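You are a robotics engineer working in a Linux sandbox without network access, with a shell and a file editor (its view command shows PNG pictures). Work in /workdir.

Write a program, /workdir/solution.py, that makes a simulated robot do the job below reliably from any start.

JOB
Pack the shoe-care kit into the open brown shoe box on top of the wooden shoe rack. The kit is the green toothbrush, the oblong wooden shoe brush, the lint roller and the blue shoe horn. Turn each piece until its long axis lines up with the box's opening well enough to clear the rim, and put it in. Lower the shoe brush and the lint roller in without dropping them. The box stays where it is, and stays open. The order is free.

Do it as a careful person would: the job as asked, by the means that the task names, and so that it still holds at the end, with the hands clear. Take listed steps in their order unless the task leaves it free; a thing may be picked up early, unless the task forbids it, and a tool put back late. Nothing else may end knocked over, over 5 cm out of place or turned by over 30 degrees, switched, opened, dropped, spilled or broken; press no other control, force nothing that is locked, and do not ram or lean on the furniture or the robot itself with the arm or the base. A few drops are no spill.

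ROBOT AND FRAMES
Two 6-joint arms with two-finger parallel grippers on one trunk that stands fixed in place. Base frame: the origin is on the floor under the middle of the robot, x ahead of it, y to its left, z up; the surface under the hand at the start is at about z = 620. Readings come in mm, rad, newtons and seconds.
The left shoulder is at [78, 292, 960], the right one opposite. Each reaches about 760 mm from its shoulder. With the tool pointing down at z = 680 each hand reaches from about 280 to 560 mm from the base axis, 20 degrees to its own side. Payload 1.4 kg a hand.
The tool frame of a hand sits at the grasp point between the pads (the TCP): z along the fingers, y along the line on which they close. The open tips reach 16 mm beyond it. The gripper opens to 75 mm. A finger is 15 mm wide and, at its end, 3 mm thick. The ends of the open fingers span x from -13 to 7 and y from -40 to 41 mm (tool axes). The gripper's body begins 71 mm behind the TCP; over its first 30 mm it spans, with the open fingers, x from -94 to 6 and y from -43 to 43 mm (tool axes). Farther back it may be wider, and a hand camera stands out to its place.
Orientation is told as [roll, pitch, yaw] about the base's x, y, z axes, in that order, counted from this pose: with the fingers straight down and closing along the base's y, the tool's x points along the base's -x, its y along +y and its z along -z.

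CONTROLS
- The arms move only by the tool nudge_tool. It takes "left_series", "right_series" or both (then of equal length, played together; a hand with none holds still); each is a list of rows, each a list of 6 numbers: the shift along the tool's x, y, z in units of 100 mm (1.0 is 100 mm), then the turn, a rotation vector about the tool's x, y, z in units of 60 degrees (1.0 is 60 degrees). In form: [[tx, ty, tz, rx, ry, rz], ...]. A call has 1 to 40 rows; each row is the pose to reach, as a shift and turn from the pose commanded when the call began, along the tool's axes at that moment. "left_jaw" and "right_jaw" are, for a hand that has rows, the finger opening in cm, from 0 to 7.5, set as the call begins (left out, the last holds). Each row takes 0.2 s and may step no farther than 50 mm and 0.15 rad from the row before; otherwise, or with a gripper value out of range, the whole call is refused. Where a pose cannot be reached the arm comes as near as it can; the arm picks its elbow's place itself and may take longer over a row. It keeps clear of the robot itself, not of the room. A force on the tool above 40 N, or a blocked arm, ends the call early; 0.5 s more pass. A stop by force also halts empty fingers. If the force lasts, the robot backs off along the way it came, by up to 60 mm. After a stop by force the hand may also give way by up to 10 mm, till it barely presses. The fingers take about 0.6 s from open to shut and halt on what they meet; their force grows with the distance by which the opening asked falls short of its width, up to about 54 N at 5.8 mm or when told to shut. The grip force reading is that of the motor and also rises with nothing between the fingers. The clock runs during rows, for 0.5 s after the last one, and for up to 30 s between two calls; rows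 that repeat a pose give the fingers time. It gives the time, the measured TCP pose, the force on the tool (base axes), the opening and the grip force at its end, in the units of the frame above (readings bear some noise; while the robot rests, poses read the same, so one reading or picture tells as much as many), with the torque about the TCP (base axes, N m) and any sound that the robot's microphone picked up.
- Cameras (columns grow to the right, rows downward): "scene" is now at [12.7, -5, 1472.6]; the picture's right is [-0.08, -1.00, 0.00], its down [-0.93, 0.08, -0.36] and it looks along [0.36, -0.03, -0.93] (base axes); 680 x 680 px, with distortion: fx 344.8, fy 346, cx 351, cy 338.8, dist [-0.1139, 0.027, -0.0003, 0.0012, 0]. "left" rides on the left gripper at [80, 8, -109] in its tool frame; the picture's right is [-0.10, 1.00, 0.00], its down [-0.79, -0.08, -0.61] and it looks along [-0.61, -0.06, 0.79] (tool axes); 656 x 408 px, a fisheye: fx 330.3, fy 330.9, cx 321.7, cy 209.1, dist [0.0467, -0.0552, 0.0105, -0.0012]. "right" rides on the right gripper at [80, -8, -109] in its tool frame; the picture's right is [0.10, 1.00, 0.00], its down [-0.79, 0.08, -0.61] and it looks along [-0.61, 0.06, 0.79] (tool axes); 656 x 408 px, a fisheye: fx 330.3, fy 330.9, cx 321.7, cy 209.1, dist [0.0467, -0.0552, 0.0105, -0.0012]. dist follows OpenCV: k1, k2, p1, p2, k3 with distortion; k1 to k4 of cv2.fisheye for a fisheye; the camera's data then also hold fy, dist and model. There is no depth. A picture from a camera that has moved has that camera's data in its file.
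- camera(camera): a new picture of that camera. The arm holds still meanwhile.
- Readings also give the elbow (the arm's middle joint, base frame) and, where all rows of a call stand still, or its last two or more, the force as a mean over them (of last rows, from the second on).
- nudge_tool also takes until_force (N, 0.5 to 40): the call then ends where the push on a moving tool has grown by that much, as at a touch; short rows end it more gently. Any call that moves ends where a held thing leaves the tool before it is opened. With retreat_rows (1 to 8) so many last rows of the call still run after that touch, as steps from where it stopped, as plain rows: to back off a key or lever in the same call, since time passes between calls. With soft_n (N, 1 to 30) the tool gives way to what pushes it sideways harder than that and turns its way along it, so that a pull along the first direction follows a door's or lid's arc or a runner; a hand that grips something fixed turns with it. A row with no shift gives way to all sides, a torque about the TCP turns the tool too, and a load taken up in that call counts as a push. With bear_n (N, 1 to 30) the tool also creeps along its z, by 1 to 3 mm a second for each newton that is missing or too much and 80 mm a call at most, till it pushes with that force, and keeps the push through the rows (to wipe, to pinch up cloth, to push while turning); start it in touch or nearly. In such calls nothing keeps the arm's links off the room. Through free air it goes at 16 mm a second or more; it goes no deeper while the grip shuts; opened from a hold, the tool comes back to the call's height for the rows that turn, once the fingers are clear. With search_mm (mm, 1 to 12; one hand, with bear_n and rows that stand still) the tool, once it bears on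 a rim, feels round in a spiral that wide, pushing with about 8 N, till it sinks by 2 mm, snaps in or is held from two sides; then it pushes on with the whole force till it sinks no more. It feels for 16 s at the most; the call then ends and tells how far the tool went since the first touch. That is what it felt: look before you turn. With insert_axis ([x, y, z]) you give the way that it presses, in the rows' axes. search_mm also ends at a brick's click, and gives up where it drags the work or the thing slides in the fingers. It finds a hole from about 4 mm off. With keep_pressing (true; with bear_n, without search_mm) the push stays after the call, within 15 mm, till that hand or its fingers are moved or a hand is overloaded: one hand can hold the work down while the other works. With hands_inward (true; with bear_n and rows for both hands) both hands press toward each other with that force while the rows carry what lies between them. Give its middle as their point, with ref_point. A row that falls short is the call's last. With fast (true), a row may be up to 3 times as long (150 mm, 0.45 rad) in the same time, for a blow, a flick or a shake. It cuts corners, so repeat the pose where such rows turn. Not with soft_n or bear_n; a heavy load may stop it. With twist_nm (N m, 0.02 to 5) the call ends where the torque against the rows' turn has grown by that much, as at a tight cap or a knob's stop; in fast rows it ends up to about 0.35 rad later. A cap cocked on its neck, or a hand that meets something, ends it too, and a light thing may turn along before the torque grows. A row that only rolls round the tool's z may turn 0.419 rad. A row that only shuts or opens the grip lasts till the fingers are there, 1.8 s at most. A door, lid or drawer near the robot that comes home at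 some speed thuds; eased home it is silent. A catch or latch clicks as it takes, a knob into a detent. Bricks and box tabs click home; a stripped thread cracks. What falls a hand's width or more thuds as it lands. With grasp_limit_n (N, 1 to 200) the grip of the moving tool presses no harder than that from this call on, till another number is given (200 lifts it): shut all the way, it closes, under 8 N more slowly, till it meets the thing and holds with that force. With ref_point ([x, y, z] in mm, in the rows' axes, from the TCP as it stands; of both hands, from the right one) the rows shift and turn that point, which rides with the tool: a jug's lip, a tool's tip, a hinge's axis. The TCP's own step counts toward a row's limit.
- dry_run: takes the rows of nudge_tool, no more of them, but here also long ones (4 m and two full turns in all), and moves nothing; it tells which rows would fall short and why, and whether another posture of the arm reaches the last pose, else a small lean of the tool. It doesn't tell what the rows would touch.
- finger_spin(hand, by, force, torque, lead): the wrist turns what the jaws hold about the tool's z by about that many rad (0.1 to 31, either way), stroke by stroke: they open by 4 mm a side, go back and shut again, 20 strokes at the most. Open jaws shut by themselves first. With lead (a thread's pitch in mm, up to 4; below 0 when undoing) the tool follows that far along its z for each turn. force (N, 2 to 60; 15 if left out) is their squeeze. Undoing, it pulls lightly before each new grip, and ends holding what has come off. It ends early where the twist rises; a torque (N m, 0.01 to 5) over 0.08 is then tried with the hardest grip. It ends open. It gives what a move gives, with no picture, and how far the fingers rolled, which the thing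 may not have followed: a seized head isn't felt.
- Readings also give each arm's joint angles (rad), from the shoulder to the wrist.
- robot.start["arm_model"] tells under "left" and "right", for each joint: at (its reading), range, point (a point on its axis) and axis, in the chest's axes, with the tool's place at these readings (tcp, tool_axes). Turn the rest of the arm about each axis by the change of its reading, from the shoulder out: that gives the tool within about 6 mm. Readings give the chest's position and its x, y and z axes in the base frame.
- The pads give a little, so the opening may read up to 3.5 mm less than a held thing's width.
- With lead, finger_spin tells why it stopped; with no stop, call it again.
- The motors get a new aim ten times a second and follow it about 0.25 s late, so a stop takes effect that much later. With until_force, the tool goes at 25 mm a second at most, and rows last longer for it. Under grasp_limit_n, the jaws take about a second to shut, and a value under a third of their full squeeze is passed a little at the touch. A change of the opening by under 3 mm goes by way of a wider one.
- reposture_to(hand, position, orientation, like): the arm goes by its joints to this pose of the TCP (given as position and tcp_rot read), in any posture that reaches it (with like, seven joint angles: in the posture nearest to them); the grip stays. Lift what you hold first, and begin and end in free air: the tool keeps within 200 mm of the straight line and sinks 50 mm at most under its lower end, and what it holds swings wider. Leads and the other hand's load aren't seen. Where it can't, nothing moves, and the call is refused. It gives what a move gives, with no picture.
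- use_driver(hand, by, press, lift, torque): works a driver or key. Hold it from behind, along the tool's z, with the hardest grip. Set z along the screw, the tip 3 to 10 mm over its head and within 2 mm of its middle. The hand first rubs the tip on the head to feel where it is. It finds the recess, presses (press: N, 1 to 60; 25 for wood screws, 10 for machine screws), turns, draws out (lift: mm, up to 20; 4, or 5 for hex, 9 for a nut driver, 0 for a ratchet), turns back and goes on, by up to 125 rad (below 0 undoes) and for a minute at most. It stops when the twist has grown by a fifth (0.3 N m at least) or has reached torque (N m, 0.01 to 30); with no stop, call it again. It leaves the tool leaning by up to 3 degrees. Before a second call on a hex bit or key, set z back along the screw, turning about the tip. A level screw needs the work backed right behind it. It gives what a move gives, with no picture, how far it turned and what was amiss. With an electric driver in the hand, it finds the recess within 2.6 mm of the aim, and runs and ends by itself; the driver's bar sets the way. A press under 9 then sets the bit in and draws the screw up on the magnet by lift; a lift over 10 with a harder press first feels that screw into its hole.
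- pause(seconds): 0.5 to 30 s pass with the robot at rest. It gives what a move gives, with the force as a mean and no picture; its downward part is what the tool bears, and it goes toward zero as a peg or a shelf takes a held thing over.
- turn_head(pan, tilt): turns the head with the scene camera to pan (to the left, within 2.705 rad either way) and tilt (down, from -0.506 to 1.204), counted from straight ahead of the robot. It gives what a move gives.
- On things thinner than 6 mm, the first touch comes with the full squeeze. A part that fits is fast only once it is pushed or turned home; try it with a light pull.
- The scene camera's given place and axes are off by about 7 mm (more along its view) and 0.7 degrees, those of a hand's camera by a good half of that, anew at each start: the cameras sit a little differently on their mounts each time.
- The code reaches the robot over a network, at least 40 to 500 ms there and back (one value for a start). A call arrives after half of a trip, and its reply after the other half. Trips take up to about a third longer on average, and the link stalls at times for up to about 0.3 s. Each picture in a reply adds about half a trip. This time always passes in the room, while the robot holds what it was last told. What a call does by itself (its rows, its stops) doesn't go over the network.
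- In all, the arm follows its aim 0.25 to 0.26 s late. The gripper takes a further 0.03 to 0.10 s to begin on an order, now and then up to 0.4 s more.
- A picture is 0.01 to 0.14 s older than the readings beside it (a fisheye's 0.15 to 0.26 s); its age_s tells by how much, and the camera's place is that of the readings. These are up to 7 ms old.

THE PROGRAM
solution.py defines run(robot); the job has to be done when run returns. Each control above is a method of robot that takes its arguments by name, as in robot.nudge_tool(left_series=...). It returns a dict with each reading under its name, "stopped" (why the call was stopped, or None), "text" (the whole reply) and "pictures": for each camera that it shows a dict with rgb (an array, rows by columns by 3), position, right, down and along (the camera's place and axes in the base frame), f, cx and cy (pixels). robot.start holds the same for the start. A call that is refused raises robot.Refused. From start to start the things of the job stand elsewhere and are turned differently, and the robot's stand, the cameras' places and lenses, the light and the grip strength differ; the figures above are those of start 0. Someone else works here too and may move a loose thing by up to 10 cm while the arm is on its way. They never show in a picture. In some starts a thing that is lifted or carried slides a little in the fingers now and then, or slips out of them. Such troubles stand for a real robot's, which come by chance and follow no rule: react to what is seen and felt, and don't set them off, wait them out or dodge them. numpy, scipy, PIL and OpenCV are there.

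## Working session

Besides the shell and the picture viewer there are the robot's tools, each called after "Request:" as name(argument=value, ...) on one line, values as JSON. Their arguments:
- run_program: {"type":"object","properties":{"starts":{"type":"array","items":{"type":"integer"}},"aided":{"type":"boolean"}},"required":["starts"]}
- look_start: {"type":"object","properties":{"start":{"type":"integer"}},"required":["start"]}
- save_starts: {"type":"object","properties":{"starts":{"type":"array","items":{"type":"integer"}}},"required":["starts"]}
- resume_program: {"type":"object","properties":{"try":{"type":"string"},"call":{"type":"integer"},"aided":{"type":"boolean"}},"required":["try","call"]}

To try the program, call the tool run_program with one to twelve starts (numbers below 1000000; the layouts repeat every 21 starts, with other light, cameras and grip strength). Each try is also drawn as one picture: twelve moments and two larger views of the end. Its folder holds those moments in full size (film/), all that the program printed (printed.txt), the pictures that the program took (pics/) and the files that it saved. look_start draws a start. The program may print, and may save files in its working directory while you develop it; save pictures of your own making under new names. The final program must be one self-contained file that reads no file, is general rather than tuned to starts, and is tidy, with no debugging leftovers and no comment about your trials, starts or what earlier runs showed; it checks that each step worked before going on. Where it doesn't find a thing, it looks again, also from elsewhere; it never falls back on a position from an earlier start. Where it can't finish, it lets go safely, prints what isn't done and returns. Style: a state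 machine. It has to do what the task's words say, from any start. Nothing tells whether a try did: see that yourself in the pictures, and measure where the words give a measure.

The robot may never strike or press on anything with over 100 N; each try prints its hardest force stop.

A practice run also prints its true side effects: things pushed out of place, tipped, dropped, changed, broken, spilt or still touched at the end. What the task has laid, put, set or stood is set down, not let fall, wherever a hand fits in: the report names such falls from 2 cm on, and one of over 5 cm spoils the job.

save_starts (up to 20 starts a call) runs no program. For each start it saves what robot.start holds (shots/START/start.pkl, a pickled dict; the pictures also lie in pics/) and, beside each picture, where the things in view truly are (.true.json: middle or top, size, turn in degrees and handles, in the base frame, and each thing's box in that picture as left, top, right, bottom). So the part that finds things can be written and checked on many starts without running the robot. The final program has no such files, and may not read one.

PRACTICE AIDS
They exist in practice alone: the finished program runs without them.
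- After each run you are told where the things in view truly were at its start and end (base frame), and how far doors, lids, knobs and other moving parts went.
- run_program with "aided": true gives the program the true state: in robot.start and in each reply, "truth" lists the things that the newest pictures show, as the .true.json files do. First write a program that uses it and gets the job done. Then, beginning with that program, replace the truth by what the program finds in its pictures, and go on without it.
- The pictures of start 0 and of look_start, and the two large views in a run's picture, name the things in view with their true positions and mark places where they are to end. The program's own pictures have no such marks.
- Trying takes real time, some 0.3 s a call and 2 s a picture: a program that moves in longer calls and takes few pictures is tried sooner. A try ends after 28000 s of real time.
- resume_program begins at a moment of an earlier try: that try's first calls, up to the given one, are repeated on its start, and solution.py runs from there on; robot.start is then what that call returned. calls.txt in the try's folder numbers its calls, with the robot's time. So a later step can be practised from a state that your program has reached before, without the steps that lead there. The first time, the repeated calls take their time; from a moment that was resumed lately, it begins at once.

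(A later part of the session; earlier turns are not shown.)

```bash
cd /workdir/dev; sed -n 335,455p p1.py; cat p3.py
```

```text
def edge_profiles(view, line, reach):
    """How much each spot along each sample's normal looks like that outline, from 0 to 1."""
    steps = np.arange(-np.ceil(reach) - 1.5, np.ceil(reach) + 1.6, 0.5)
    across = line.pixels[:, None] + steps[:, None] * line.normals[:, None]
    along = line.normals[:, None] @ [[0, -1], [1, 0]]
    tones = sum(sample(view.contrast, across + k * along) for k in (-3, -1.5, 0, 1.5, 3)) / 5
    jump = np.linalg.norm(tones[:, 6:] - tones[:, :-6], axis=-1)
    jump = (jump / np.where(line.cues == "block", 0.07, 0.125)[:, None]) ** 1.5
    inside = np.zeros_like(jump)
    for cue in set(line.cues):
        mine = line.cues == cue
        inside[mine] = sample(view.cues[cue], across[mine, :-6] - 0.5 * line.normals[mine, None])
    clear = sample(view.free, across[:, 3:-3])
    return steps[3:-3], jump / (jump + 1) * (0.1 + 0.9 * inside) * clear


def support(view, shape, pose, strict=False):
    """How well the picture bears out the thing at this pose, from 0 to 1, and how much of it shows.

    Judged strictly, the thing's first colour has to be borne out by itself as well.
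    """
    line = outline(view, shape, pose)
    if len(line.points) == 0:
        return 0.0, 0.0
    best = edge_profiles(view, line, 1)[1].max(axis=1)
    main = best[line.cues == shape.parts[0][0]]
    score = best.sum() / (len(best) + 3)
    return min(score, 1.3 * main.sum() / (len(main) + 2)) if strict else score, line.shown


def pixel_rates(view, line, pivot):
    """How far each sample moves along its normal for each unit of a twist about the pivot."""
    rates = np.stack([((view.pixels(line.points + step) - line.pixels) * line.normals).sum(axis=1) / 0.01
                      for step in 0.01 * np.eye(3)], axis=1)
    return np.hstack([rates, np.cross(line.points - pivot, rates)])


def best_offset(steps, profiles, rates):
    """The parameters, drawn ever closer from their prior, that lay the outlines best on edges."""
    draws = np.random.default_rng(0)
    rows = np.arange(len(profiles))[:, None]
    centre, spread = np.zeros(rates.shape[1]), 1.2 * np.eye(rates.shape[1])
    for blur in (0.08, 0.05, 0.03, 0.02, 0.01):
        soft = cv2.GaussianBlur(profiles, (0, 1), max(1.0, blur * len(steps) / 2))
        trials = centre + draws.standard_normal((1500, len(centre))) @ spread.T
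        columns = np.clip(2 * (rates @ trials.T - steps[0]), 0, len(steps) - 1).round().astype(int)
        merit = soft[rows, columns].mean(axis=0) - 0.003 * (trials ** 2).sum(axis=1)
        best = trials[np.argsort(-merit)[:30]]
        centre = best[:10].mean(axis=0)
        spread = np.linalg.cholesky(1.3 * np.cov(best.T) + 1e-4 * np.eye(len(centre)))
    return centre


def fit(view, bodies, sway=np.zeros((6, 0)), pivot=np.zeros(3), wide=False):
    """Fit outlines to a picture, moving each (shape, pose, play) and, by its sway, the camera.

    The view's pose is updated. Returns the fitted poses, and the camera's parameters (in units of
    its sway) with their covariance. A wide fit first searches the whole range of the play.
    """
    camera = view.pose
    ends = np.cumsum([sway.shape[1]] + [twists.shape[1] for _, _, twists in bodies])
    spans = [slice(a, b) for a, b in zip(ends, ends[1:])]
    state, certainty = np.zeros(ends[-1]), np.eye(ends[-1])

    def current_poses():
        view.pose = twisted(camera, sway @ state[:ends[0]], pivot)
        return [twisted(pose, twists @ state[span]) for (_, pose, twists), span in zip(bodies, spans)]

    distance = np.linalg.norm(bodies[0][1][:3, 3] - camera[:3, 3])
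    zoom = min(view.picture["f"] / distance, 1.6)
    for millimetres in ([None] if wide else []) + [9, 6, 4, 2.5, 2, 2]:
        lines, blocks = [], []
        for (shape, _, twists), span, pose in zip(bodies, spans, current_poses()):
            lines.append(outline(view, shape, pose))
            block = np.zeros((len(lines[-1].points), len(state)))
            block[:, :ends[0]] = -pixel_rates(view, lines[-1], pivot) @ sway
            block[:, span] = pixel_rates(view, lines[-1], pose[:3, 3]) @ twists
            blocks.append(block)
        rates = np.vstack(blocks)
        if len(rates) < 8:
            break
        if millimetres is None:
            reach = np.clip(2.5 * np.linalg.norm(rates, axis=1).mean(), 6, 70)
        else:
            reach = max(2.0, millimetres * zoom)
        found = [edge_profiles(view, line, reach) for line in lines if len(line.points)]
        steps, profiles = found[0][0], np.vstack([profile for _, profile in found])
        if millimetres is None:
            state = best_offset(steps, profiles, rates)
            continue
        picks = (profiles * np.exp(-0.25 * (steps / reach) ** 2)).argmax(axis=1)
        gaps, strength = steps[picks], profiles[np.arange(len(picks)), picks]
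        change = np.zeros(len(state))
        for _ in range(4):
            weights = strength ** 2 / (1 + ((gaps - rates @ change) / (0.35 * reach)) ** 2) / 3
            certainty = rates.T @ (weights[:, None] * rates) + np.eye(len(state))
            change = np.linalg.solve(certainty, rates.T @ (weights * gaps) - state)
        state = state + change
    return current_poses(), state[:ends[0]], np.linalg.inv(certainty)[:ends[0], :ends[0]]


def edge_field(image):
    """The strength and direction of the edges in an image, as a vector at twice their angle."""
    dx, dy = (cv2.Sobel(image, -1, k, 1 - k).reshape(image.shape[:2] + (-1,)) for k in (1, 0))
    return np.dstack([(dx * dx - dy * dy).sum(axis=2), 2 * (dx * dy).sum(axis=2)])


def likely_poses(view, shape, lie, surface, region, count, headings=None):
    """Poses of the thing in this lie, its middle in the region (frame and half size), best first.

    The picture is laid flat at the height of each colour of the thing and matched with its plan.
    """
    frame, half = region
    lie = shape.lying(lie, surface)
    cell = 6.0 if shape in (RACK, BOX) else 3.0
    margin = int(np.linalg.norm(shape.points[:, :2], axis=1).max() / cell) + 6
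    xs, ys = (cell * np.arange(-int(h / cell) - margin, int(h / cell) + margin + 1) for h in half)
    ground = carry(frame, np.stack(np.meshgrid(xs, ys, [0.0], indexing="ij"), axis=-1)[:, :, 0])
    layers = []
    for cue in dict.fromkeys(cue for cue, _ in shape.parts):
        parts = [carry(lie, corners) for colour, corners in shape.parts if colour == cue]


# ----------------------------------------------------------------------------------------- scene

@dataclass(eq=False)
class Piece:
    """A piece of the kit: how it may be gripped, and what is known of it."""
    shape: Shape
    bulk: list                              # balls that fill it, each as x and radius
    grips: tuple                            # first, best and last x at which to grip it
    widths: list                            # its width there, each as x and width
    roll_limit: float                       # how far the hand may lean across it
    tip_height: float                       # of the fingertips over the surface, 0 for a flat piece
    lies: tuple = (0,)                      # quarter turns about its length in which it may lie
    pose: np.ndarray = None
    packed: bool = False
    tries: int = 0

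    def __post_init__(self):
        stations, radii = np.array(self.bulk, float).T
        self.centres, self.radii = np.outer(stations, [1, 0, 0]), radii
        self.middle = np.average(self.centres, axis=0, weights=radii ** 2)[None]
        self.name, self.tall = self.shape.name, self.tip_height > 0

    def width(self, stations):
        return np.interp(stations, *np.array(self.widths).T)


def kit():
    """The pieces in the order of packing: the flat ones first, since the others may rest on them."""
    return [
        Piece(HORN, [(-74, 23), (-52, 24), (-28, 22), (-4, 19), (20, 17), (42, 14), (64, 12), (85, 10)],
              (-65, -30, 30), [(-60, 49), (-30, 45), (0, 38), (40, 29)], 16 * DEG, 0),
        Piece(TOOTHBRUSH, [(x, 7) for x in range(-88, 89, 16)],
              (-65, -30, 15), [(-35, 14.5), (0, 11), (50, 7)], 20 * DEG, 0),
        Piece(ROLLER, [(-96, 14), (-72, 15), (-48, 14), (-24, 12), (0, 14), (30, 26), (59, 26), (88, 26)],
              (-85, -45, -25), [(-70, 29), (-48, 28), (-20, 23)], 45 * DEG, 11),
        Piece(BRUSH, [(x, 25) for x in (-57, -34, -11, 11, 34, 57)],
              (-35, 0, 35), [(0, 50)], 16 * DEG, 16, (0, 1, 2, 3))]


def beyond(frame, half, points):
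    """How far points lie outside a level rectangle; negative inside it."""
    gaps = np.abs(local(frame, points)[..., :2]) - half
    return np.linalg.norm(np.maximum(gaps, 0), axis=-1) + np.minimum(gaps.max(axis=-1), 0)


class Scene:
    """Where the rack, the box and the pieces are, kept up to date from the pictures."""

    def __init__(self):
        self.rack = self.box = None
        self.pieces = kit()

    def find_box(self, view):
        view.box = None
        guesses = likely_poses(view, BOX, np.eye(4), TOP, (self.rack, RACK_HALF - 50), 6,
                               np.arange(0, 180, 5) * DEG)
        seen = best_of(sighting(view, BOX, guess, flat_play(8, 3 * DEG)) for guess in guesses)
        if seen.score > 0.52:
            self.box = seen.pose
        view.box = self.box
        return self.box is seen.pose

    def head_view(self, picture):
        """The scene camera's picture, set against the rack and the box; None if they aren't found."""
        view = View(picture, camera_pose(picture))
        ahead = pose_of([450, 0, TOP])
        wood = view.wood_tone(ahead)
        if wood is None:
            return None
        view.set_cues(wood)
        if self.rack is None:
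            guesses = likely_poses(view, RACK, np.eye(4), TOP, (ahead, [150, 150]), 3,
                                   np.arange(-6, 7, 3) * DEG)
            seen = best_of(sighting(view, RACK, guess, flat_play(15, 2 * DEG), True) for guess in guesses)
            self.rack = seen.pose
            if seen.score < 0.4 or not self.find_box(view):
                self.rack = None
                return None
            rack_play = flat_play(15, 0.7 * DEG)
        else:
            rack_play = flat_play(0, 0)
            fit(view, [(RACK, self.rack, rack_play)], HEAD_SWAY, view.pose[:3, 3], wide=True)
            if not self.find_box(view):
                return None
        view.set_cues(view.wood_tone(self.rack))
        bodies = [(RACK, self.rack, rack_play), (BOX, self.box, flat_play(10, 2 * DEG))]
        (self.rack, self.box), _, _ = fit(view, bodies, HEAD_SWAY, view.pose[:3, 3])
        view.box = self.box
        return view

    def hand_view(self, arm, held=None):
        """A new picture of the arm's camera, set against the rack and the box, which calibrates the arm.

        With held, a piece and its pose in the tool frame, that piece is left out of the fit.
        The view's `sure` tells whether the rack and the box showed where they should.
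        """
        view = masked_view(arm.picture(), arm.mount, arm.opening)
        view.pose, view.box = arm.pose @ arm.mount, self.box
        first = arm.wood is None
        wood = view.wood_tone(self.rack) if first else arm.wood
        if wood is None:
            return view
        view.set_cues(wood)
        clear = view.without(held[0].shape.placed(arm.pose @ held[1]), 10) if held else copy.copy(view)
        sway, start, pivot = arm.sway(), view.pose, arm.pose[:3, 3]
        rack = (RACK, self.rack, flat_play(0, 0))

        def borne_out(shape, pose):
            score, shown = support(clear, shape, pose)
            return score > 0.42 or (shown < 0.15 and not first)

        for _ in range(2):
            clear.pose, clear.box = start, self.box
            (_, box), found, covariance = fit(clear, [rack, (BOX, self.box, flat_play(2, 0.5 * DEG))],
                                              sway, pivot, wide=True)
            if borne_out(BOX, box):
                view.sure = borne_out(RACK, self.rack) or support(clear, BOX, box)[1] > 0.5
                break
            clear.pose = start
            fit(clear, [rack], sway, pivot, wide=True)
            if not self.find_box(clear):
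                break
        if view.sure:
            arm.learn(sway, found, covariance)
            view.pose = arm.pose @ arm.mount
            view.box = self.box = box
            if first:
                arm.wood = view.wood_tone(self.rack)
        return view

    def in_box(self, piece, pose):
        return beyond(self.box, BOX_HALF, carry(pose, piece.centres)).max() < 0

    def plausible(self, piece, pose):
        """Whether the piece could lie so: on the rack, and not through a wall of the box."""
        gaps = beyond(self.box, BOX_HALF, carry(pose, piece.centres))
        return ((gaps.min() > 0 or gaps.max() < 0) and (np.abs(gaps) - piece.radii).min() > -9
                and beyond(self.rack, RACK_HALF, carry(pose, piece.middle))[0] < 6)

    def uncluttered(self, view, piece):
        """The view without the box and the other pieces, whose edges could pass for this one's."""
        others = [other for other in self.pieces if other is not piece and other.pose is not None]
        return view.without(sum((other.shape.placed(other.pose) for other in others), BOX.placed(self.box)), 1)

    def track(self, view, piece):
        """Whether the piece shows about where it is thought to be; its pose is then updated."""
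        if not view.cues:
            return False
        inside = self.in_box(piece, piece.pose)
        view = view if inside else self.uncluttered(view, piece)
        twists = play([7, 7, 5 * inside], [0, 0, 4 * DEG])
        best = sighting(view, piece.shape, piece.pose, twists, expected=True)
        best.score += 0.04
        for slide in (-80, -60, -40, -20, 20, 40, 60, 80):
            seen = sighting(view, piece.shape, best.pose @ pose_of([slide, 0, 0]), twists)
            if seen.score > best.score and seen.shown > 0.7 * best.shown and self.plausible(piece, seen.pose):
                best = seen
        if best.score > LIKELY and self.plausible(piece, best.pose):
            piece.pose = best.pose
        return piece.pose is best.pose

    def search(self, view, piece, inside=False):
        """The best sighting of the piece anywhere on the rack, or else in the box."""
        best = Sighting()
        if not view.cues:
            return best
        view = view if inside else self.uncluttered(view, piece)
        surface, region = (FLOOR + 4, (self.box, BOX_HALF - 10)) if inside else (TOP, (self.rack, RACK_HALF))
        twists = play([7, 7, 5 * inside], [0, 0, 4 * DEG])
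        for quarters in piece.lies:
            guesses = likely_poses(view, piece.shape, pose_of(turn=[quarters * np.pi / 2, 0, 0]),
                                   surface, region, 14)
            for guess in guesses:
                seen = sighting(view, piece.shape, guess, twists)
                seen.score -= 0.06 * bool(quarters)
                if self.plausible(piece, seen.pose) and self.in_box(piece, seen.pose) == inside:
                    best = best_of([best, seen])
            if best.score > 0.75:
                break
        return best

    def held_pose(self, view, piece, tool, held):
        """The pose in the tool frame at which the picture shows the held piece; None if it doesn't."""
        if not view.cues:
            return None
        twists = play([10, 1.5, 4], [0, 6 * DEG, 1.5 * DEG], tool[:3, :3])
        best = Sighting()
        for slide, droop in [(0, 0), (-20, 0), (20, 0), (0, -0.3), (0, 0.3), (-40, 0), (40, 0)]:
            guess = tool @ pose_of([slide, 0, 0], [0, droop, 0]) @ held
            seen = sighting(view, piece.shape, guess, twists, expected=True)
            if seen.score > best.score + 0.05:
                best = seen
        return np.linalg.inv(tool) @ best.pose if best.score > LIKELY else None
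```

```bash
cd /workdir/dev; cat p4.py
```

```text
# -------------------------------------------------------------------------------------- planning

FINGER_LEVELS = [(15, 3, (-4, 6)), (2, 5, (-14, 6)), (-13, 7, (-24, 5)), (-26, 12, (-48, -22, 2)),
                 (-39, 18, (-68, -34, 0)), (-56, 27, (-88, -60, -32, -4))]     # z, thickness, x
FINGER_BALLS = np.array([[x, side * thickness / 2, z, thickness / 2]
                         for z, thickness, xs in FINGER_LEVELS for x in xs for side in (-1, 1)])
BODY_BALLS = np.array([[x, y, -83, 16] for x in (-86, -60, -33, -7) for y in (-32, 32)]
                      + [[-84, 0, -103, 14], [-44, 0, -120, 33], [-44, 0, -155, 35], [20, 0, -135, 16],
                         [55, 0, -135, 16]], float)
CAMERA_BALLS = np.array([[86, 0, -117, 23], [86, 16, -117, 23]], float)
SAFE_HEIGHT = RIM + 55                      # of an empty hand that passes over the box
STANDOFF = 45.0                             # the hand closes in on a grip from so far back
SLACK, WITHDRAWAL = 14.0, 16.0              # to let go, it opens so much and draws back so far


def finger_balls(poses, opening):
    """Centres and radii of balls that cover the fingers, for each tool pose."""
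    spread = np.multiply.outer(np.asarray(opening) / 2, np.sign(FINGER_BALLS[:, :3]) * [0, 1, 0])
    return carry(poses, FINGER_BALLS[:, :3] + spread), FINGER_BALLS[:, 3]


def hand_balls(arm, poses, opening):
    """For each tool pose, the reach left to spare and balls that cover the hand and the wrist motor."""
    spare, points, axes = arm.solve(poses)
    wrist, axis, across = points[:, 4, None], axes[:, 4, None], axes[:, 3, None]
    angles = np.arange(8)[:, None] * np.pi / 4
    motor = wrist + 101 * axis + 36 * (np.cos(angles) * across + np.sin(angles) * np.cross(axis, across))
    body = np.vstack([BODY_BALLS, CAMERA_BALLS * [1, arm.side, 1, 1]])
    centres, radii = finger_balls(poses, opening)
    return spare, (np.concatenate([centres, carry(poses, body[:, :3]), motor], axis=1),
                   np.r_[radii, body[:, 3], np.zeros(8)])


def piece_balls(piece, poses):
    return carry(poses, piece.centres), piece.radii


def room_gap(scene, balls):
    """The gap to the wall behind the rack, to what stands beside the rack, and to the robot's front."""
    centres, radii = balls
    x, y, z = np.moveaxis(local(scene.rack, centres), -1, 0)
    beside = np.maximum(RACK_HALF[1] + 150 - np.abs(y), z - 200)
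    return (np.minimum.reduce([RACK_HALF[0] + 10 - x, beside, centres[..., 0] - 140]) - radii).min(axis=-1)


def box_gap(scene, balls, inside=False):
    """The gap to the box, for balls that are to stay outside it, or else within its opening."""
    centres, radii = balls
    level = -beyond(scene.box, BOX_HALF - CARD, centres) if inside else beyond(scene.box, BOX_HALF, centres)
    height = centres[..., 2] - RIM
    gaps = np.hypot(np.maximum(level, 0), np.maximum(height, 0)) + np.minimum(np.maximum(level, height), 0)
    return (gaps - radii).min(axis=-1)


def gap_between(balls, others, dimensions=3):
    """The gap to a set of fixed balls, in space or as seen from above."""
    mine, theirs = balls[0][..., :dimensions], others[0][:, :dimensions]
    squares = (mine ** 2).sum(axis=-1)[..., None] - 2 * mine @ theirs.T + (theirs ** 2).sum(axis=-1)
    return (np.sqrt(np.abs(squares)) - balls[1][:, None] - others[1]).min(axis=(-1, -2))


def strain(value, good, bad):
    """0 for a good value, 1 for the worst that will do, and more beyond that."""
    return np.maximum((good - value) / (good - bad), 0)


def total(strains):
    return sum(each ** 2 + 10 * np.maximum(each - 1, 0) for each in strains)


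def minimise(cost, low, high, start=None):
    """The cheapest parameters within these bounds that an evolving swarm finds, or those near a start."""
    draws = np.random.default_rng(0)
    trials = draws.uniform(low, high, (1500, len(low))) if start is None else start[None]
    for spread in (0.2, 0.14, 0.1, 0.07, 0.05, 0.03, 0.02, 0.01)[0 if start is None else 4:]:
        best = trials[np.argsort(cost(trials))[:20]]
        changes = draws.standard_normal((400, len(low))) * (draws.random((400, len(low))) < 0.5)
        children = best[draws.integers(len(best), size=400)] + spread * (high - low) * changes
        trials = np.vstack([best, np.clip(children, low, high)])
    return trials[cost(trials).argmin()]


def leaning(spin, roll, pitch):
    """Tool poses at the origin that are spun about the vertical, then leant across and along."""
    outer = np.multiply.outer
    return (pose_of(turn=outer(spin, UP)) @ pose_of(turn=outer(roll, [1, 0, 0]))
            @ pose_of(turn=outer(pitch, [0, 1, 0])) @ FINGERS_DOWN)


class Plan:
    """How one arm grips a piece and where it lays it in the box.

    A grip is the x along the piece, the hand's roll and pitch, and the room beside each finger. A
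    spot is the piece's x and y in the box, its turn from the box's length, the hand's roll and the
    piece's slope. With a lane of 1 or -1, the piece keeps to that half of the box.
    """

    SPOT_RANGE = np.array([70, 75, 30 * DEG, 42 * DEG, 9 * DEG])

    def __init__(self, scene, arm, piece, lane, flip, end):
        self.scene, self.arm, self.piece = scene, arm, piece
        self.lane, self.flip, self.end = lane, flip, end
        self.grip = self.spot = self.held = None
        self.cost = self.strain = np.inf

    def grip_poses(self, grips):
        """The tool poses of these grips, their openings, and the piece's poses in the tool frame."""
        piece = self.piece
        station, roll, pitch, room = grips.T
        width = piece.width(station)
        centre = carry(piece.pose, np.outer(station, [1, 0, 0]))
        centre[:, 2] = TOP + (piece.tip_height + 14 if piece.tall else 5)

        def tool(roll):
            poses = shifted(leaning(heading(piece.pose) + self.flip * np.pi, roll, pitch), centre)
            if piece.tall:
                return drawn_back(poses, 2)
            tips = (width / 2 + 2) * np.abs(np.sin(roll)) + 5 * np.abs(np.sin(pitch))
            return drawn_back(poses, 16 - ((5 - tips) / -poses[:, 2, 2])[:, None])

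        return tool(roll), np.minimum(width + 2 * room, 75), np.linalg.inv(tool(0 * roll)) @ piece.pose

    def grip_strains(self, grips):
        scene, piece = self.scene, self.piece
        station, roll, pitch, room = grips.T
        poses, opening, held = self.grip_poses(grips)
        strains = [strain(room, 12, 4), np.abs(roll) / piece.roll_limit, np.abs(pitch) / (45 * DEG),
                   np.abs(station - piece.grips[1]) / 80]
        near = drawn_back(poses, STANDOFF)
        spares, rooms, boxes = [], [], []
        for each in (poses, near, raised(near, SAFE_HEIGHT)):
            spare, balls = hand_balls(self.arm, each, opening)
            spares.append(spare)
            rooms.append(room_gap(scene, balls))
            boxes.append(box_gap(scene, balls))
        strains += [strain(np.min(spares, axis=0), 40, 8), strain(np.min(rooms, axis=0), 30, 6),
                    strain(np.min(boxes, axis=0), 22, 3)]
        for other in scene.pieces:
            if other is not piece and other.pose is not None and not other.packed:
                centres, radii = piece_balls(other, other.pose)
                if np.linalg.norm(centres - piece.pose[:3, 3], axis=1).min() < 200:
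                    gaps = [gap_between(finger_balls(drawn_back(poses, back), opening), (centres, radii))
                            for back in (0, STANDOFF / 2)]
                    strains.append(strain(np.min(gaps, axis=0), 10, -4))
        thick = piece.radii > piece.width(piece.grips[1]) / 2 + 8
        if thick.any():
            head = carry(piece.pose, piece.centres[thick]), piece.radii[thick]
            strains.append(strain(gap_between(finger_balls(poses, piece.width(station)), head), 14, 2))
        return strains, held, piece.width(station)

    def spot_poses(self, spots, held):
        """The tool's poses and the piece's when it is set down at these spots."""
        along, across, turn, roll, slope = spots.T
        level = np.arctan(held[..., 2, 0] / held[..., 0, 0])
        poses = leaning(heading(self.scene.box) + self.end * np.pi + turn, roll, level + slope)
        lying = poses @ held
        lowest = np.minimum((lying[:, 2, :3] @ self.piece.shape.points.T).min(axis=1) + lying[:, 2, 3],
                            16 * poses[:, 2, 2] - self.piece.width(self.piece.grips[1]) / 2 * np.abs(poses[:, 2, 1]))
        shift = carry(self.scene.box, np.stack([along, across, 0 * along], axis=1)) - lying[:, :3, 3]
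        shift[:, 2] = FLOOR - lowest
        return shifted(poses, shift), shifted(lying, shift)

    def spot_strains(self, spots, held, width):
        scene, piece = self.scene, self.piece
        poses, lying = self.spot_poses(spots, held)
        body = piece_balls(piece, lying)
        fall = lying[:, 2, 3] - FLOOR + piece.shape.points[:, 2].min()
        strains = [strain(box_gap(scene, body, inside=True), 24, 6), strain(fall, 3, 16),
                   np.abs(spots[:, 4]) / (12 * DEG), np.abs(spots[:, 3]) / (70 * DEG)]
        if len(piece.lies) > 1:
            strains.append(np.abs(lying[:, 2, 1:3]).min(axis=1) / np.sin(32 * DEG))
        spares, rooms, boxes = [], [], []
        for each in (poses, drawn_back(poses, WITHDRAWAL), shifted(poses, (RIM + 40 - FLOOR) * UP)):
            spare, balls = hand_balls(self.arm, each, width + SLACK)
            spares.append(spare)
            rooms.append(room_gap(scene, balls))
            boxes.append(box_gap(scene, balls, inside=True))
        strains += [strain(np.min(spares, axis=0), 40, 8), strain(np.min(rooms, axis=0), 30, 6),
                    strain(np.min(boxes, axis=0), 20, 4)]
        across = local(scene.box, body[0])[..., 1]
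        if self.lane:
            strains.append(strain((self.lane * across - piece.radii).min(axis=1), 8, -16))
        if not piece.tall:
            strains.append(0.45 * ramp(np.abs(across).mean(axis=1), 70, 0))
        for other in scene.pieces:
            if other.packed and other is not piece:
                theirs = piece_balls(other, other.pose)
                gap = gap_between(body, theirs, 2)
                if other.tall:
                    strains += [strain(gap, 12, -3),
                                strain(gap_between(finger_balls(poses, width + SLACK), theirs), 6, -4)]
                else:
                    strains.append(0.6 * ramp(gap, 6, -45))
        return strains

    def optimise(self):
        """Settle grip and spot together, or only the spot once the piece is held. Returns the plan."""
        if self.held is not None:
            def strains(spots):
                return self.spot_strains(spots, self.held, self.arm.opening)
            found = self.spot = minimise(lambda trials: total(strains(trials)),
                                         -self.SPOT_RANGE, self.SPOT_RANGE, self.spot)
        else:
            def strains(trials):
                first, held, width = self.grip_strains(trials[:, :4])
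                return first + self.spot_strains(trials[:, 4:], held, width)
            lean = np.array([1.3 * self.piece.roll_limit, 40 * DEG])
            found = minimise(lambda trials: total(strains(trials)),
                             np.r_[self.piece.grips[0], -lean, 4, -self.SPOT_RANGE],
                             np.r_[self.piece.grips[2], lean, 13, self.SPOT_RANGE],
                             None if self.grip is None else np.r_[self.grip, self.spot])
            self.grip, self.spot = found[:4], found[4:]
        result = strains(found[None])
        self.cost, self.strain = total(result)[0], np.max(result)
        return self

    @property
    def grip_pose(self):
        return self.grip_poses(self.grip[None])[0][0]

    @property
    def grip_opening(self):
        return self.grip_poses(self.grip[None])[1][0]

    @property
    def spot_pose(self):
        return self.spot_poses(self.spot[None], self.held)[0][0]


def cheapest(plans):
    return min(plans, key=lambda plan: plan.cost)


def plan_in_lane(scene, arms, piece, lane):
    """The best plan of the arm on the piece's side, or of either arm if that one is hard put to it."""
    plans = []
    for arm in sorted(arms, key=lambda arm: -arm.side * piece.pose[1, 3]):
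        plans += [Plan(scene, arm, piece, lane, flip, end).optimise() for flip in (0, 1) for end in (0, 1)]
        if cheapest(plans).strain < 0.9:
            break
    return cheapest(plans)


def plan_for(scene, arms, piece):
    """The best plan for the piece. The first tall piece leaves the second the lane that suits both."""
    rivals = [other for other in scene.pieces if other.tall and not other.packed and other is not piece]
    if not (piece.tall and rivals):
        return plan_in_lane(scene, arms, piece, 0)

    def joint_cost(plan):
        return plan.cost + sum(plan_in_lane(scene, arms, rival, -plan.lane).cost
                               for rival in rivals if rival.pose is not None)

    return min((plan_in_lane(scene, arms, piece, lane) for lane in (-1, 1)), key=joint_cost)


def way_strains(scene, arm, way, held=None):
    """The strains along a way outside the box. A held (piece, pose) should also stay over the rack."""
    spare, balls = hand_balls(arm, way, arm.opening)
    strains = [strain(spare, 12, -12)]
    for each in [balls] + ([piece_balls(held[0], way @ held[1])] if held else []):
        strains += [strain(room_gap(scene, each), 35, 2), strain(box_gap(scene, each), 25, 2)]
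    if held:
        middle = carry(way @ held[1], held[0].middle)[:, 0]
        strains.append(0.7 * ramp(beyond(scene.rack, RACK_HALF, middle), -60, 10))
    return strains


def route(scene, arm, goal, held=None):
    """Poses that lead to the goal clear of the room and the box: straight, or drawn in and up."""
    start = arm.pose
    options = [(0.0, [goal])]
    for back, up in itertools.product((0, 35, 70, 120), (0, 40)):
        vias = [shifted(pose, [-back, 0, up]) for pose in (start, goal)]
        middle = tool_pose((stance_of(vias[0]) + stance_of(vias[1])) / 2)
        options += [((back + up) / 600, [middle, goal]), ((back + up) / 400, vias + [goal])]

    def cost(option):
        costs = total(way_strains(scene, arm, way_through([start] + option[1], 12.0), held))
        return option[0] + costs.max() + costs.mean()

    return min(options, key=cost)[1]
```

```bash
cd /workdir/dev; cat p5.py wrap.py
```

```text
# --------------------------------------------------------------------------------- state machine

class State(enum.Enum):
    SURVEY = enum.auto()        # find the rack, the box and the pieces; calibrate the hands
    CHOOSE = enum.auto()        # choose the next piece and plan for it
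    SEARCH = enum.auto()        # look everywhere for a piece whose place isn't known
    APPROACH = enum.auto()      # go over the piece and look
    DESCEND = enum.auto()       # bring the open fingers round it
    GRIP = enum.auto()
    LIFT = enum.auto()
    CARRY = enum.auto()         # turn it along the box, over its spot
    LOWER = enum.auto()         # lower it till it touches
    RELEASE = enum.auto()
    CONFIRM = enum.auto()       # see that it lies in the box
    PUT_BACK = enum.auto()      # set a held piece down where it came from
    BACK_OFF = enum.auto()      # open the hand and take it up out of the way
    INSPECT = enum.auto()       # take the hands away and look the job over
    DONE = enum.auto()


HEAD_POSES = [(0.0, 1.1), (0.0, 1.2), (0.25, 1.05), (-0.25, 1.05)]     # pan and tilt
MOST_TRIES = 8                              # for each piece


def displacement(piece, before, after):
    return np.linalg.norm(carry(after, piece.centres) - carry(before, piece.centres), axis=1).max()


class Packer:
    """The job's states. Each is a method that does its step, checks it and names the next state."""

    def __init__(self, robot):
        self.robot, self.scene = robot, Scene()
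        self.arms = [Arm(robot, "left"), Arm(robot, "right")]
        self.piece = self.plan = self.origin = None
        self.lowerings = 0

    def run(self):
        state = State.SURVEY
        while state is not State.DONE:
            state = getattr(self, state.name.lower())()
        left_out = [piece.name for piece in self.scene.pieces if not piece.packed]
        print("Not packed: " + ", ".join(left_out) + "." if left_out else "The kit is packed.")

    # ---- moves and looks that several states share

    @property
    def arm(self):
        return self.plan.arm

    @property
    def load(self):
        return None if self.plan.held is None else (self.piece, self.plan.held)

    def travel(self, arm, goal, load=None):
        for other in self.arms:
            if other is not arm:
                self.park(other)
        return arm.move(*route(self.scene, arm, goal, load), step=22.0 if load else 32.0)

    def park(self, arm):
        if not arm.parked:
            goal = tool_pose([280, arm.side * 410, 960, 0, 0, 0])
            way = [goal] if self.scene.rack is None else route(self.scene, arm, goal)
            arm.parked = arm.move(*way, step=40.0) or arm.move(goal)

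    def head_views(self):
        for arm in self.arms:
            self.park(arm)
        for pan, tilt in HEAD_POSES:
            self.robot.turn_head(pan=pan, tilt=tilt)
            view = self.scene.head_view(self.robot.camera(camera="scene")["pictures"]["scene"])
            if view is not None:
                yield view

    def side_views(self, arm):
        """Views of the arm's half of the rack, from one lookout after another."""
        x, y, _ = self.scene.rack[:3, 3]
        for back, out, height, spin in [(125, 230, 950, 0), (60, 260, 890, -1.2), (90, 200, 900, 0.4)]:
            if self.travel(arm, tool_pose([x - back, y + arm.side * out, height, 0, 0, arm.side * spin])):
                view = self.scene.hand_view(arm)
                if view.sure:
                    yield view

    def box_views(self, arm):
        """Views into the box, from one lookout after another."""
        x, y, _ = self.scene.box[:3, 3]
        for spin in (0.0, -1.3):
            stance = [min(x - 20, 410), y + arm.side * 30, 850, -arm.side * 0.1, -0.1, arm.side * spin]
            if self.travel(arm, tool_pose(stance)):
                yield self.scene.hand_view(arm)

    def still_there(self, shaded=False):
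        """Look whether the piece lies where the plan has it, and follow it if it is a little off.

        A piece shaded by the hand counts as there unless it shows somewhere else.
        """
        piece, before = self.piece, self.piece.pose
        view = self.scene.hand_view(self.arm)
        if not self.scene.track(view, piece):
            seen = self.scene.search(view, piece)
            piece.pose = seen.pose if seen.score > CERTAIN else before if shaded else None
        return piece.pose is not None and displacement(piece, before, piece.pose) < 20

    def holding(self):
        return self.arm.opening > 0.45 * self.piece.width(self.plan.grip[0])

    def look_at_load(self):
        """Look where the box is and how the piece sits in the fingers, which it may slide in."""
        view = self.scene.hand_view(self.arm, self.load)
        held = self.scene.held_pose(view, self.piece, self.arm.pose, self.plan.held)
        if held is not None:
            self.plan.held = held

    def over(self, pose):
        """The tool pose raised until the held piece is well over the rim."""
        lowest = carry(pose @ self.plan.held, self.piece.shape.points)[:, 2].min()
        return shifted(pose, max(RIM + 40 - lowest, 0) * UP)

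    def lost_hold(self):
        print(f"The {self.piece.name} has slipped out of the fingers.")
        self.piece.pose = self.plan.held = None
        return State.BACK_OFF

    def let_go(self, surface):
        """Open the fingers round the piece, which rests on this surface, and take the hand away."""
        arm = self.arm
        arm.ease_off()
        self.piece.pose = self.piece.shape.lying(arm.pose @ self.plan.held, surface)
        self.plan.held = None
        arm.set_jaw(arm.opening + SLACK)
        arm.move(drawn_back(arm.pose, WITHDRAWAL), step=8.0)
        return arm.move(raised(arm.pose, SAFE_HEIGHT + 10), step=20.0)

    # ---- the states

    def survey(self):
        scene = self.scene
        view = next(self.head_views(), None)
        if view is None:
            print("The shoe rack and the box aren't to be seen.")
            return State.DONE
        for piece in scene.pieces:
            seen = scene.search(view, piece)
            piece.pose = seen.pose if seen.score > LIKELY else None
        for arm in self.arms:
            arm.fit_mount()
            view = next(self.side_views(arm), None)
            if view is None:
                continue
            arm.fit_mount()
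            for piece in scene.pieces:
                if piece.pose is not None and arm.side * (piece.pose - scene.box)[1, 3] > 0:
                    if not scene.track(view, piece):
                        piece.pose = None
        return State.CHOOSE

    def choose(self):
        arms = [arm for arm in self.arms if arm.wood is not None]
        waiting = [piece for piece in self.scene.pieces if not piece.packed and piece.tries < MOST_TRIES]
        if not (arms and waiting):
            return State.INSPECT
        plans = []
        for self.piece in waiting:
            if self.piece.pose is None:
                return State.SEARCH
        for piece in waiting:
            plans.append(plan_for(self.scene, arms, piece))
            if plans[-1].strain < 1:
                break
        self.plan = min(plans, key=lambda plan: plan.strain)
        self.piece = self.plan.piece
        if self.plan.strain > 1.5:
            print("There is no safe way to pack: " + ", ".join(piece.name for piece in waiting) + ".")
            return State.INSPECT
        self.piece.tries += 1
        return State.APPROACH

    def search(self):
        scene, piece = self.scene, self.piece
        arms = [arm for arm in self.arms if arm.wood is not None]
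        arms.sort(key=lambda arm: arm.parked)
        views = [itertools.islice(self.head_views(), 1)]
        for arm in arms:
            views += [self.side_views(arm), self.box_views(arm)]
        best = Sighting()
        for view in itertools.chain(*views):
            inside = scene.search(view, piece, inside=True)
            inside.score -= 0.08
            best = best_of([best, scene.search(view, piece), inside])
            if best.score > CERTAIN:
                break
        piece.tries += 1
        if best.score > LIKELY:
            piece.pose, piece.packed = best.pose, scene.in_box(piece, best.pose)
        else:
            print(f"The {piece.name} isn't to be found.")
            piece.tries = MOST_TRIES
        return State.CHOOSE

    def approach(self):
        arm, plan = self.arm, self.plan
        arm.set_jaw(75)
        if not self.travel(arm, raised(drawn_back(plan.grip_pose, STANDOFF), SAFE_HEIGHT)):
            return State.BACK_OFF
        limit = max(plan.strain, 1) + 0.2
        if not self.still_there() or plan.optimise().strain > limit:
            return State.CHOOSE
        return State.DESCEND

    def descend(self):
        arm, plan = self.arm, self.plan
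        near = drawn_back(plan.grip_pose, STANDOFF)
        arm.set_jaw(plan.grip_opening)
        if not (arm.move(raised(near, SAFE_HEIGHT), within=5.0) and arm.feel_to(near) and self.still_there()):
            return State.BACK_OFF
        goal = plan.grip_pose
        if not (arm.move(drawn_back(goal, STANDOFF - 5), within=4.0)
                and arm.feel_to(drawn_back(goal, 0 if self.piece.tall else 10), 12.0)
                and self.still_there(shaded=True)):
            return State.BACK_OFF
        goal = plan.grip_pose
        along, across, _ = np.abs(local(goal, arm.pose[:3, 3]))
        if across > plan.grip[3] + 3 or along > 20:
            return State.BACK_OFF
        if not self.piece.tall and arm.touch_down(goal) > 7:
            return State.BACK_OFF
        return State.GRIP

    def grip(self):
        arm, plan = self.arm, self.plan
        arm.set_jaw(0)
        width = self.piece.width(plan.grip[0])
        if not 0.6 * width < arm.opening < width + 9:
            return State.BACK_OFF
        slide = local(self.piece.pose, arm.pose[:3, 3])[0] - local(self.piece.pose, plan.grip_pose[:3, 3])[0]
        plan.held = plan.grip_poses(plan.grip[None])[2][0] @ pose_of([-slide, 0, 0])
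        plan.spot, self.origin, self.lowerings = None, arm.pose, 0
        return State.LIFT

    def lift(self):
        arm, top = self.arm, self.over(self.origin)
        asides = [np.zeros(3)] + [20 * np.array([np.cos(a), np.sin(a), 0]) for a in np.arange(8) * np.pi / 4]

        def cost(aside):
            way = way_through([self.origin, shifted(top, aside)], 12.0)
            return total(way_strains(self.scene, arm, way, self.load)).mean() + 0.02 * aside.any()

        lifted = arm.move(shifted(top, min(asides, key=cost)), step=14.0)
        if not self.holding():
            return self.lost_hold()
        if not lifted:
            return State.PUT_BACK
        self.look_at_load()
        return State.CARRY

    def carry(self):
        arm, plan = self.arm, self.plan
        self.lowerings += 1
        if self.lowerings > 4 or plan.optimise().strain > 1.5:
            return State.PUT_BACK
        arrived = self.travel(arm, self.over(plan.spot_pose), self.load)
        if not self.holding():
            return self.lost_hold()
        self.look_at_load()
        if arrived and plan.optimise().strain <= 1.5:
            return State.LOWER
        plan.spot = None
        return State.CARRY

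    def lower(self):
        arm, plan = self.arm, self.plan
        down = arm.move(self.over(plan.spot_pose), within=5.0) and arm.feel_to(shifted(plan.spot_pose, 50 * UP))
        if down and self.holding():
            self.look_at_load()
            down = (plan.optimise().strain <= 1.5
                    and arm.move(shifted(plan.spot_pose, 42 * UP), step=10.0, within=5.0)
                    and arm.feel_to(shifted(plan.spot_pose, 22 * UP), 11.0)
                    and arm.touch_down(plan.spot_pose) < 24)
        if not self.holding():
            return self.lost_hold()
        if down:
            return State.RELEASE
        arm.move(self.over(arm.pose), step=14.0)
        if not self.holding():
            return self.lost_hold()
        self.look_at_load()
        return State.CARRY

    def release(self):
        return State.CONFIRM if self.let_go(FLOOR + 3) else State.BACK_OFF

    def confirm(self):
        scene, piece = self.scene, self.piece
        self.arm.set_jaw(75)
        view = scene.hand_view(self.arm)
        if not scene.track(view, piece):
            seen = scene.search(view, piece, inside=True)
            piece.pose = seen.pose if seen.score > CERTAIN else None
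        piece.packed = piece.pose is not None and scene.in_box(piece, piece.pose)
        return State.CHOOSE

    def put_back(self):
        arm = self.arm
        if arm.pose[2, 3] > RIM:
            self.travel(arm, self.over(self.origin), self.load)
        if arm.feel_to(shifted(self.origin, 15 * UP)):
            arm.touch_down(self.origin)
        self.let_go(TOP)
        return State.CHOOSE

    def back_off(self):
        arm = self.arm
        if arm.pose[2, 3] < SAFE_HEIGHT - 15:
            arm.set_jaw(max(arm.opening, self.piece.width(self.plan.grip[0]) + SLACK))
            arm.move(drawn_back(arm.pose, WITHDRAWAL), step=8.0)
            arm.move(raised(arm.pose, SAFE_HEIGHT + 10), step=20.0)
        arm.set_jaw(75)
        if self.piece.pose is not None:
            self.still_there()
        if self.piece.pose is not None:
            self.piece.packed = self.scene.in_box(self.piece, self.piece.pose)
        return State.CHOOSE

    def inspect(self):
        view = next(self.head_views(), None)
        for piece in self.scene.pieces:
            if view is not None and piece.packed:
                seen = self.scene.search(view, piece)
                if seen.score > CERTAIN + 0.06:
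                    piece.pose, piece.packed = seen.pose, False
                    return State.CHOOSE
        return State.DONE


def run(robot):
    Packer(robot).run()


# ======================================================================= DEV ONLY
import pickle as _pk, traceback as _tb, time as _time, builtins as _b
np.set_printoptions(suppress=True, linewidth=200, precision=1)
_LOG=[]; _TXT=[]; _T={}; _P=[None]; _N=[0]; _VIEWS=[]; _NOW=[0]
def _say(*a, loud=False):
    line=' '.join(str(x) for x in a); _TXT.append('[%d t%.0f] '%(_N[0],_NOW[0])+line)
    if loud: _b.print(line)
def print(*a): _say(*a,loud=True)
class _Proxy:
    def __init__(s,r):
        s._r=r; s.start=r.start; s.Refused=r.Refused; _LOG.append(('start',r.start))
    def __getattr__(s,n):
        f=getattr(s._r,n)
        def g(**k):
            r=f(**k); _N[0]+=1; _NOW[0]=r.get('t',_NOW[0])
            for t in r.get('truth',[]): _T[t['name']]=t
            _LOG.append(('cam' if n=='camera' else n,r))
            if r.get('stopped'): _say('   STOP',r['stopped'][:150],[r[h+'_wrist_force'] for h in('left','right')])
            return r
        return g
def _v(p): 
    s=stance_of(p); return np.r_[s[:3],np.degrees(s[3:])].round().astype(int)
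def _pp(p): return None if p is None else np.r_[p[:3,3],np.degrees(heading(p))].round().astype(int)
def _tr(name):
    t=_T.get(name)
    return '' if t is None else 'truth %s %s tilt %s'%(t['centre'],t.get('yaw',0)+(90 if name=='shoe horn' else 0),t.get('tilt'))
def _wrap(cls,name,after):
    f=getattr(cls,name)
    def g(self,*a,**k):
        r=f(self,*a,**k); after(self,r,*a,**k); return r
    setattr(cls,name,g)
_wrap(Arm,'move',lambda s,r,*g,**k:_say('  move',s.name[0],len(g),_v(g[-1]),'ok' if r else 'FAIL','err',s.pose[:3,3]-g[-1][:3,3],'sag',s.sag[:3],'w',s.opening))
_wrap(Arm,'feel_to',lambda s,r,g,*a:_say('  feel',_v(g),'ok' if r else 'TOUCH','err',s.pose[:3,3]-g[:3,3],'w',s.opening))
_wrap(Arm,'touch_down',lambda s,r,g:_say('  touch',_v(g),'height %.1f'%r,'err',s.pose[:3,3]-g[:3,3],'press %.1f'%(s.reading[2,3]+s.sag[2]+(s.joint_rates(s.reading)@s.trail)[2]-s.command[2,3]),'w',s.opening))
_MOVES=[]
_f0=Arm.follow
def _fo(s,way,**k):
    c0,r0=s.command,s.reading; r=_f0(s,way,**k); rep=_LOG[-1][1]
    _MOVES.append(dict(n=_N[0],arm=s.name,ok=r,c0=c0,r0=r0,way=way,c1=s.command,r1=s.reading,q=rep[s.name+'_joint angles'],w=s.opening,k=k,true=s.pose,trail=s.trail,sag=s.sag)); return r
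Arm.follow=_fo
_wrap(Arm,'set_jaw',lambda s,r,o:_say('  jaw %.0f ->'%o,s.opening))
_wrap(Arm,'learn',lambda s,r,sw,f,c:_say('  learn',(sw@f)[:3],np.degrees((sw@f)[3:])))
def _hv(s,v,arm,held=None):
    _VIEWS.append(dict(n=_N[0],pose=v.pose,rack=s.rack,box=s.box,wood=arm.wood,mount=arm.mount,opening=arm.opening,items={},truth=dict(_T),reading=arm.reading,tool=arm.pose))
    if v.cues: _say('  view',arm.name[0],'sure' if v.sure else 'UNSURE','rack %.2f/%.2f'%support(v,RACK,s.rack),'box %.2f/%.2f'%support(v,BOX,s.box),_pp(s.box),_tr('shoe box'))
_wrap(Scene,'hand_view',_hv)
def _sv(s,v,pic):
    if v is None: return _say('  head view FAILED')
    _VIEWS.append(dict(n=_N[0],pose=v.pose,rack=s.rack,box=s.box,wood=v.wood_tone(s.rack),items={}))
    _say('  head rack',_pp(s.rack),'%.2f'%support(v,RACK,s.rack)[0],'box',_pp(s.box),'%.2f'%support(v,BOX,s.box)[0],_tr('shoe box'))
_wrap(Scene,'head_view',_sv)
def _tk(s,r,v,p):
    _VIEWS[-1]['items'][p.name]=p.pose
    _say('  track',p.name,bool(r),_pp(p.pose),'%.2f/%.2f'%support(v,p.shape,p.pose),_tr(p.name))
_wrap(Scene,'track',_tk)
def _se(s,r,v,p,inside=False):
    if r.pose is not None: _VIEWS[-1]['items'][p.name+'?'*(1+inside)]=r.pose
    _say('  search',p.name,'inside' if inside else '',_pp(r.pose),'%.2f/%.2f'%(r.score,r.shown),_tr(p.name))
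_wrap(Scene,'search',_se)
def _hp(s,r,v,p,tool,held):
    q=held if r is None else r; _VIEWS[-1]['items'][p.name]=tool@q; d=twist_between(held,q)
    _say('  held',p.name,'NONE' if r is None else '','change',d[:3],np.degrees(d[3:]),'%.2f/%.2f'%support(v,p.shape,tool@q),_pp(tool@q),_tr(p.name))
_wrap(Scene,'held_pose',_hp)
def _pl(pl):
    g,sp=pl.grip,pl.spot
    return '%s %s lane %d strain %.2f grip %s spot %s'%(pl.piece.name,pl.arm.name[0],pl.lane,pl.strain,np.r_[g[0],np.degrees(g[1:3]),g[3]].round(),None if sp is None else np.r_[sp[:2],np.degrees(sp[2:])].round())
_SEQ=[]
def _state(name):
    f=getattr(Packer,name)
    def g(s):
        _say(name.upper(),_pl(s.plan) if name in('approach','descend','lower','release') else '')
        r=f(s); _SEQ.append((name[:4] if name!='approach' else '|'+s.piece.name[-5:])); return r
    setattr(Packer,name,g)
for _s in State:
    if _s is not State.DONE: _state(_s.name.lower())
_run=run
def run(robot):
    t0=_time.time()
    try: _run(_Proxy(robot))
    except Exception: print(_tb.format_exc()[-1500:])
    print(' '.join(_SEQ).replace('desc grip lift carr lowe rele conf choo','OK'),'calls',_N[0],'t',_NOW[0],'real %.0f'%(_time.time()-t0))
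    open('trace.txt','w').write('\n'.join(_TXT)+'\n')
    _pk.dump(_LOG,open('log.pkl','wb')); _pk.dump(_VIEWS,open('views.pkl','wb')); _pk.dump(_MOVES,open('moves.pkl','wb'))
```

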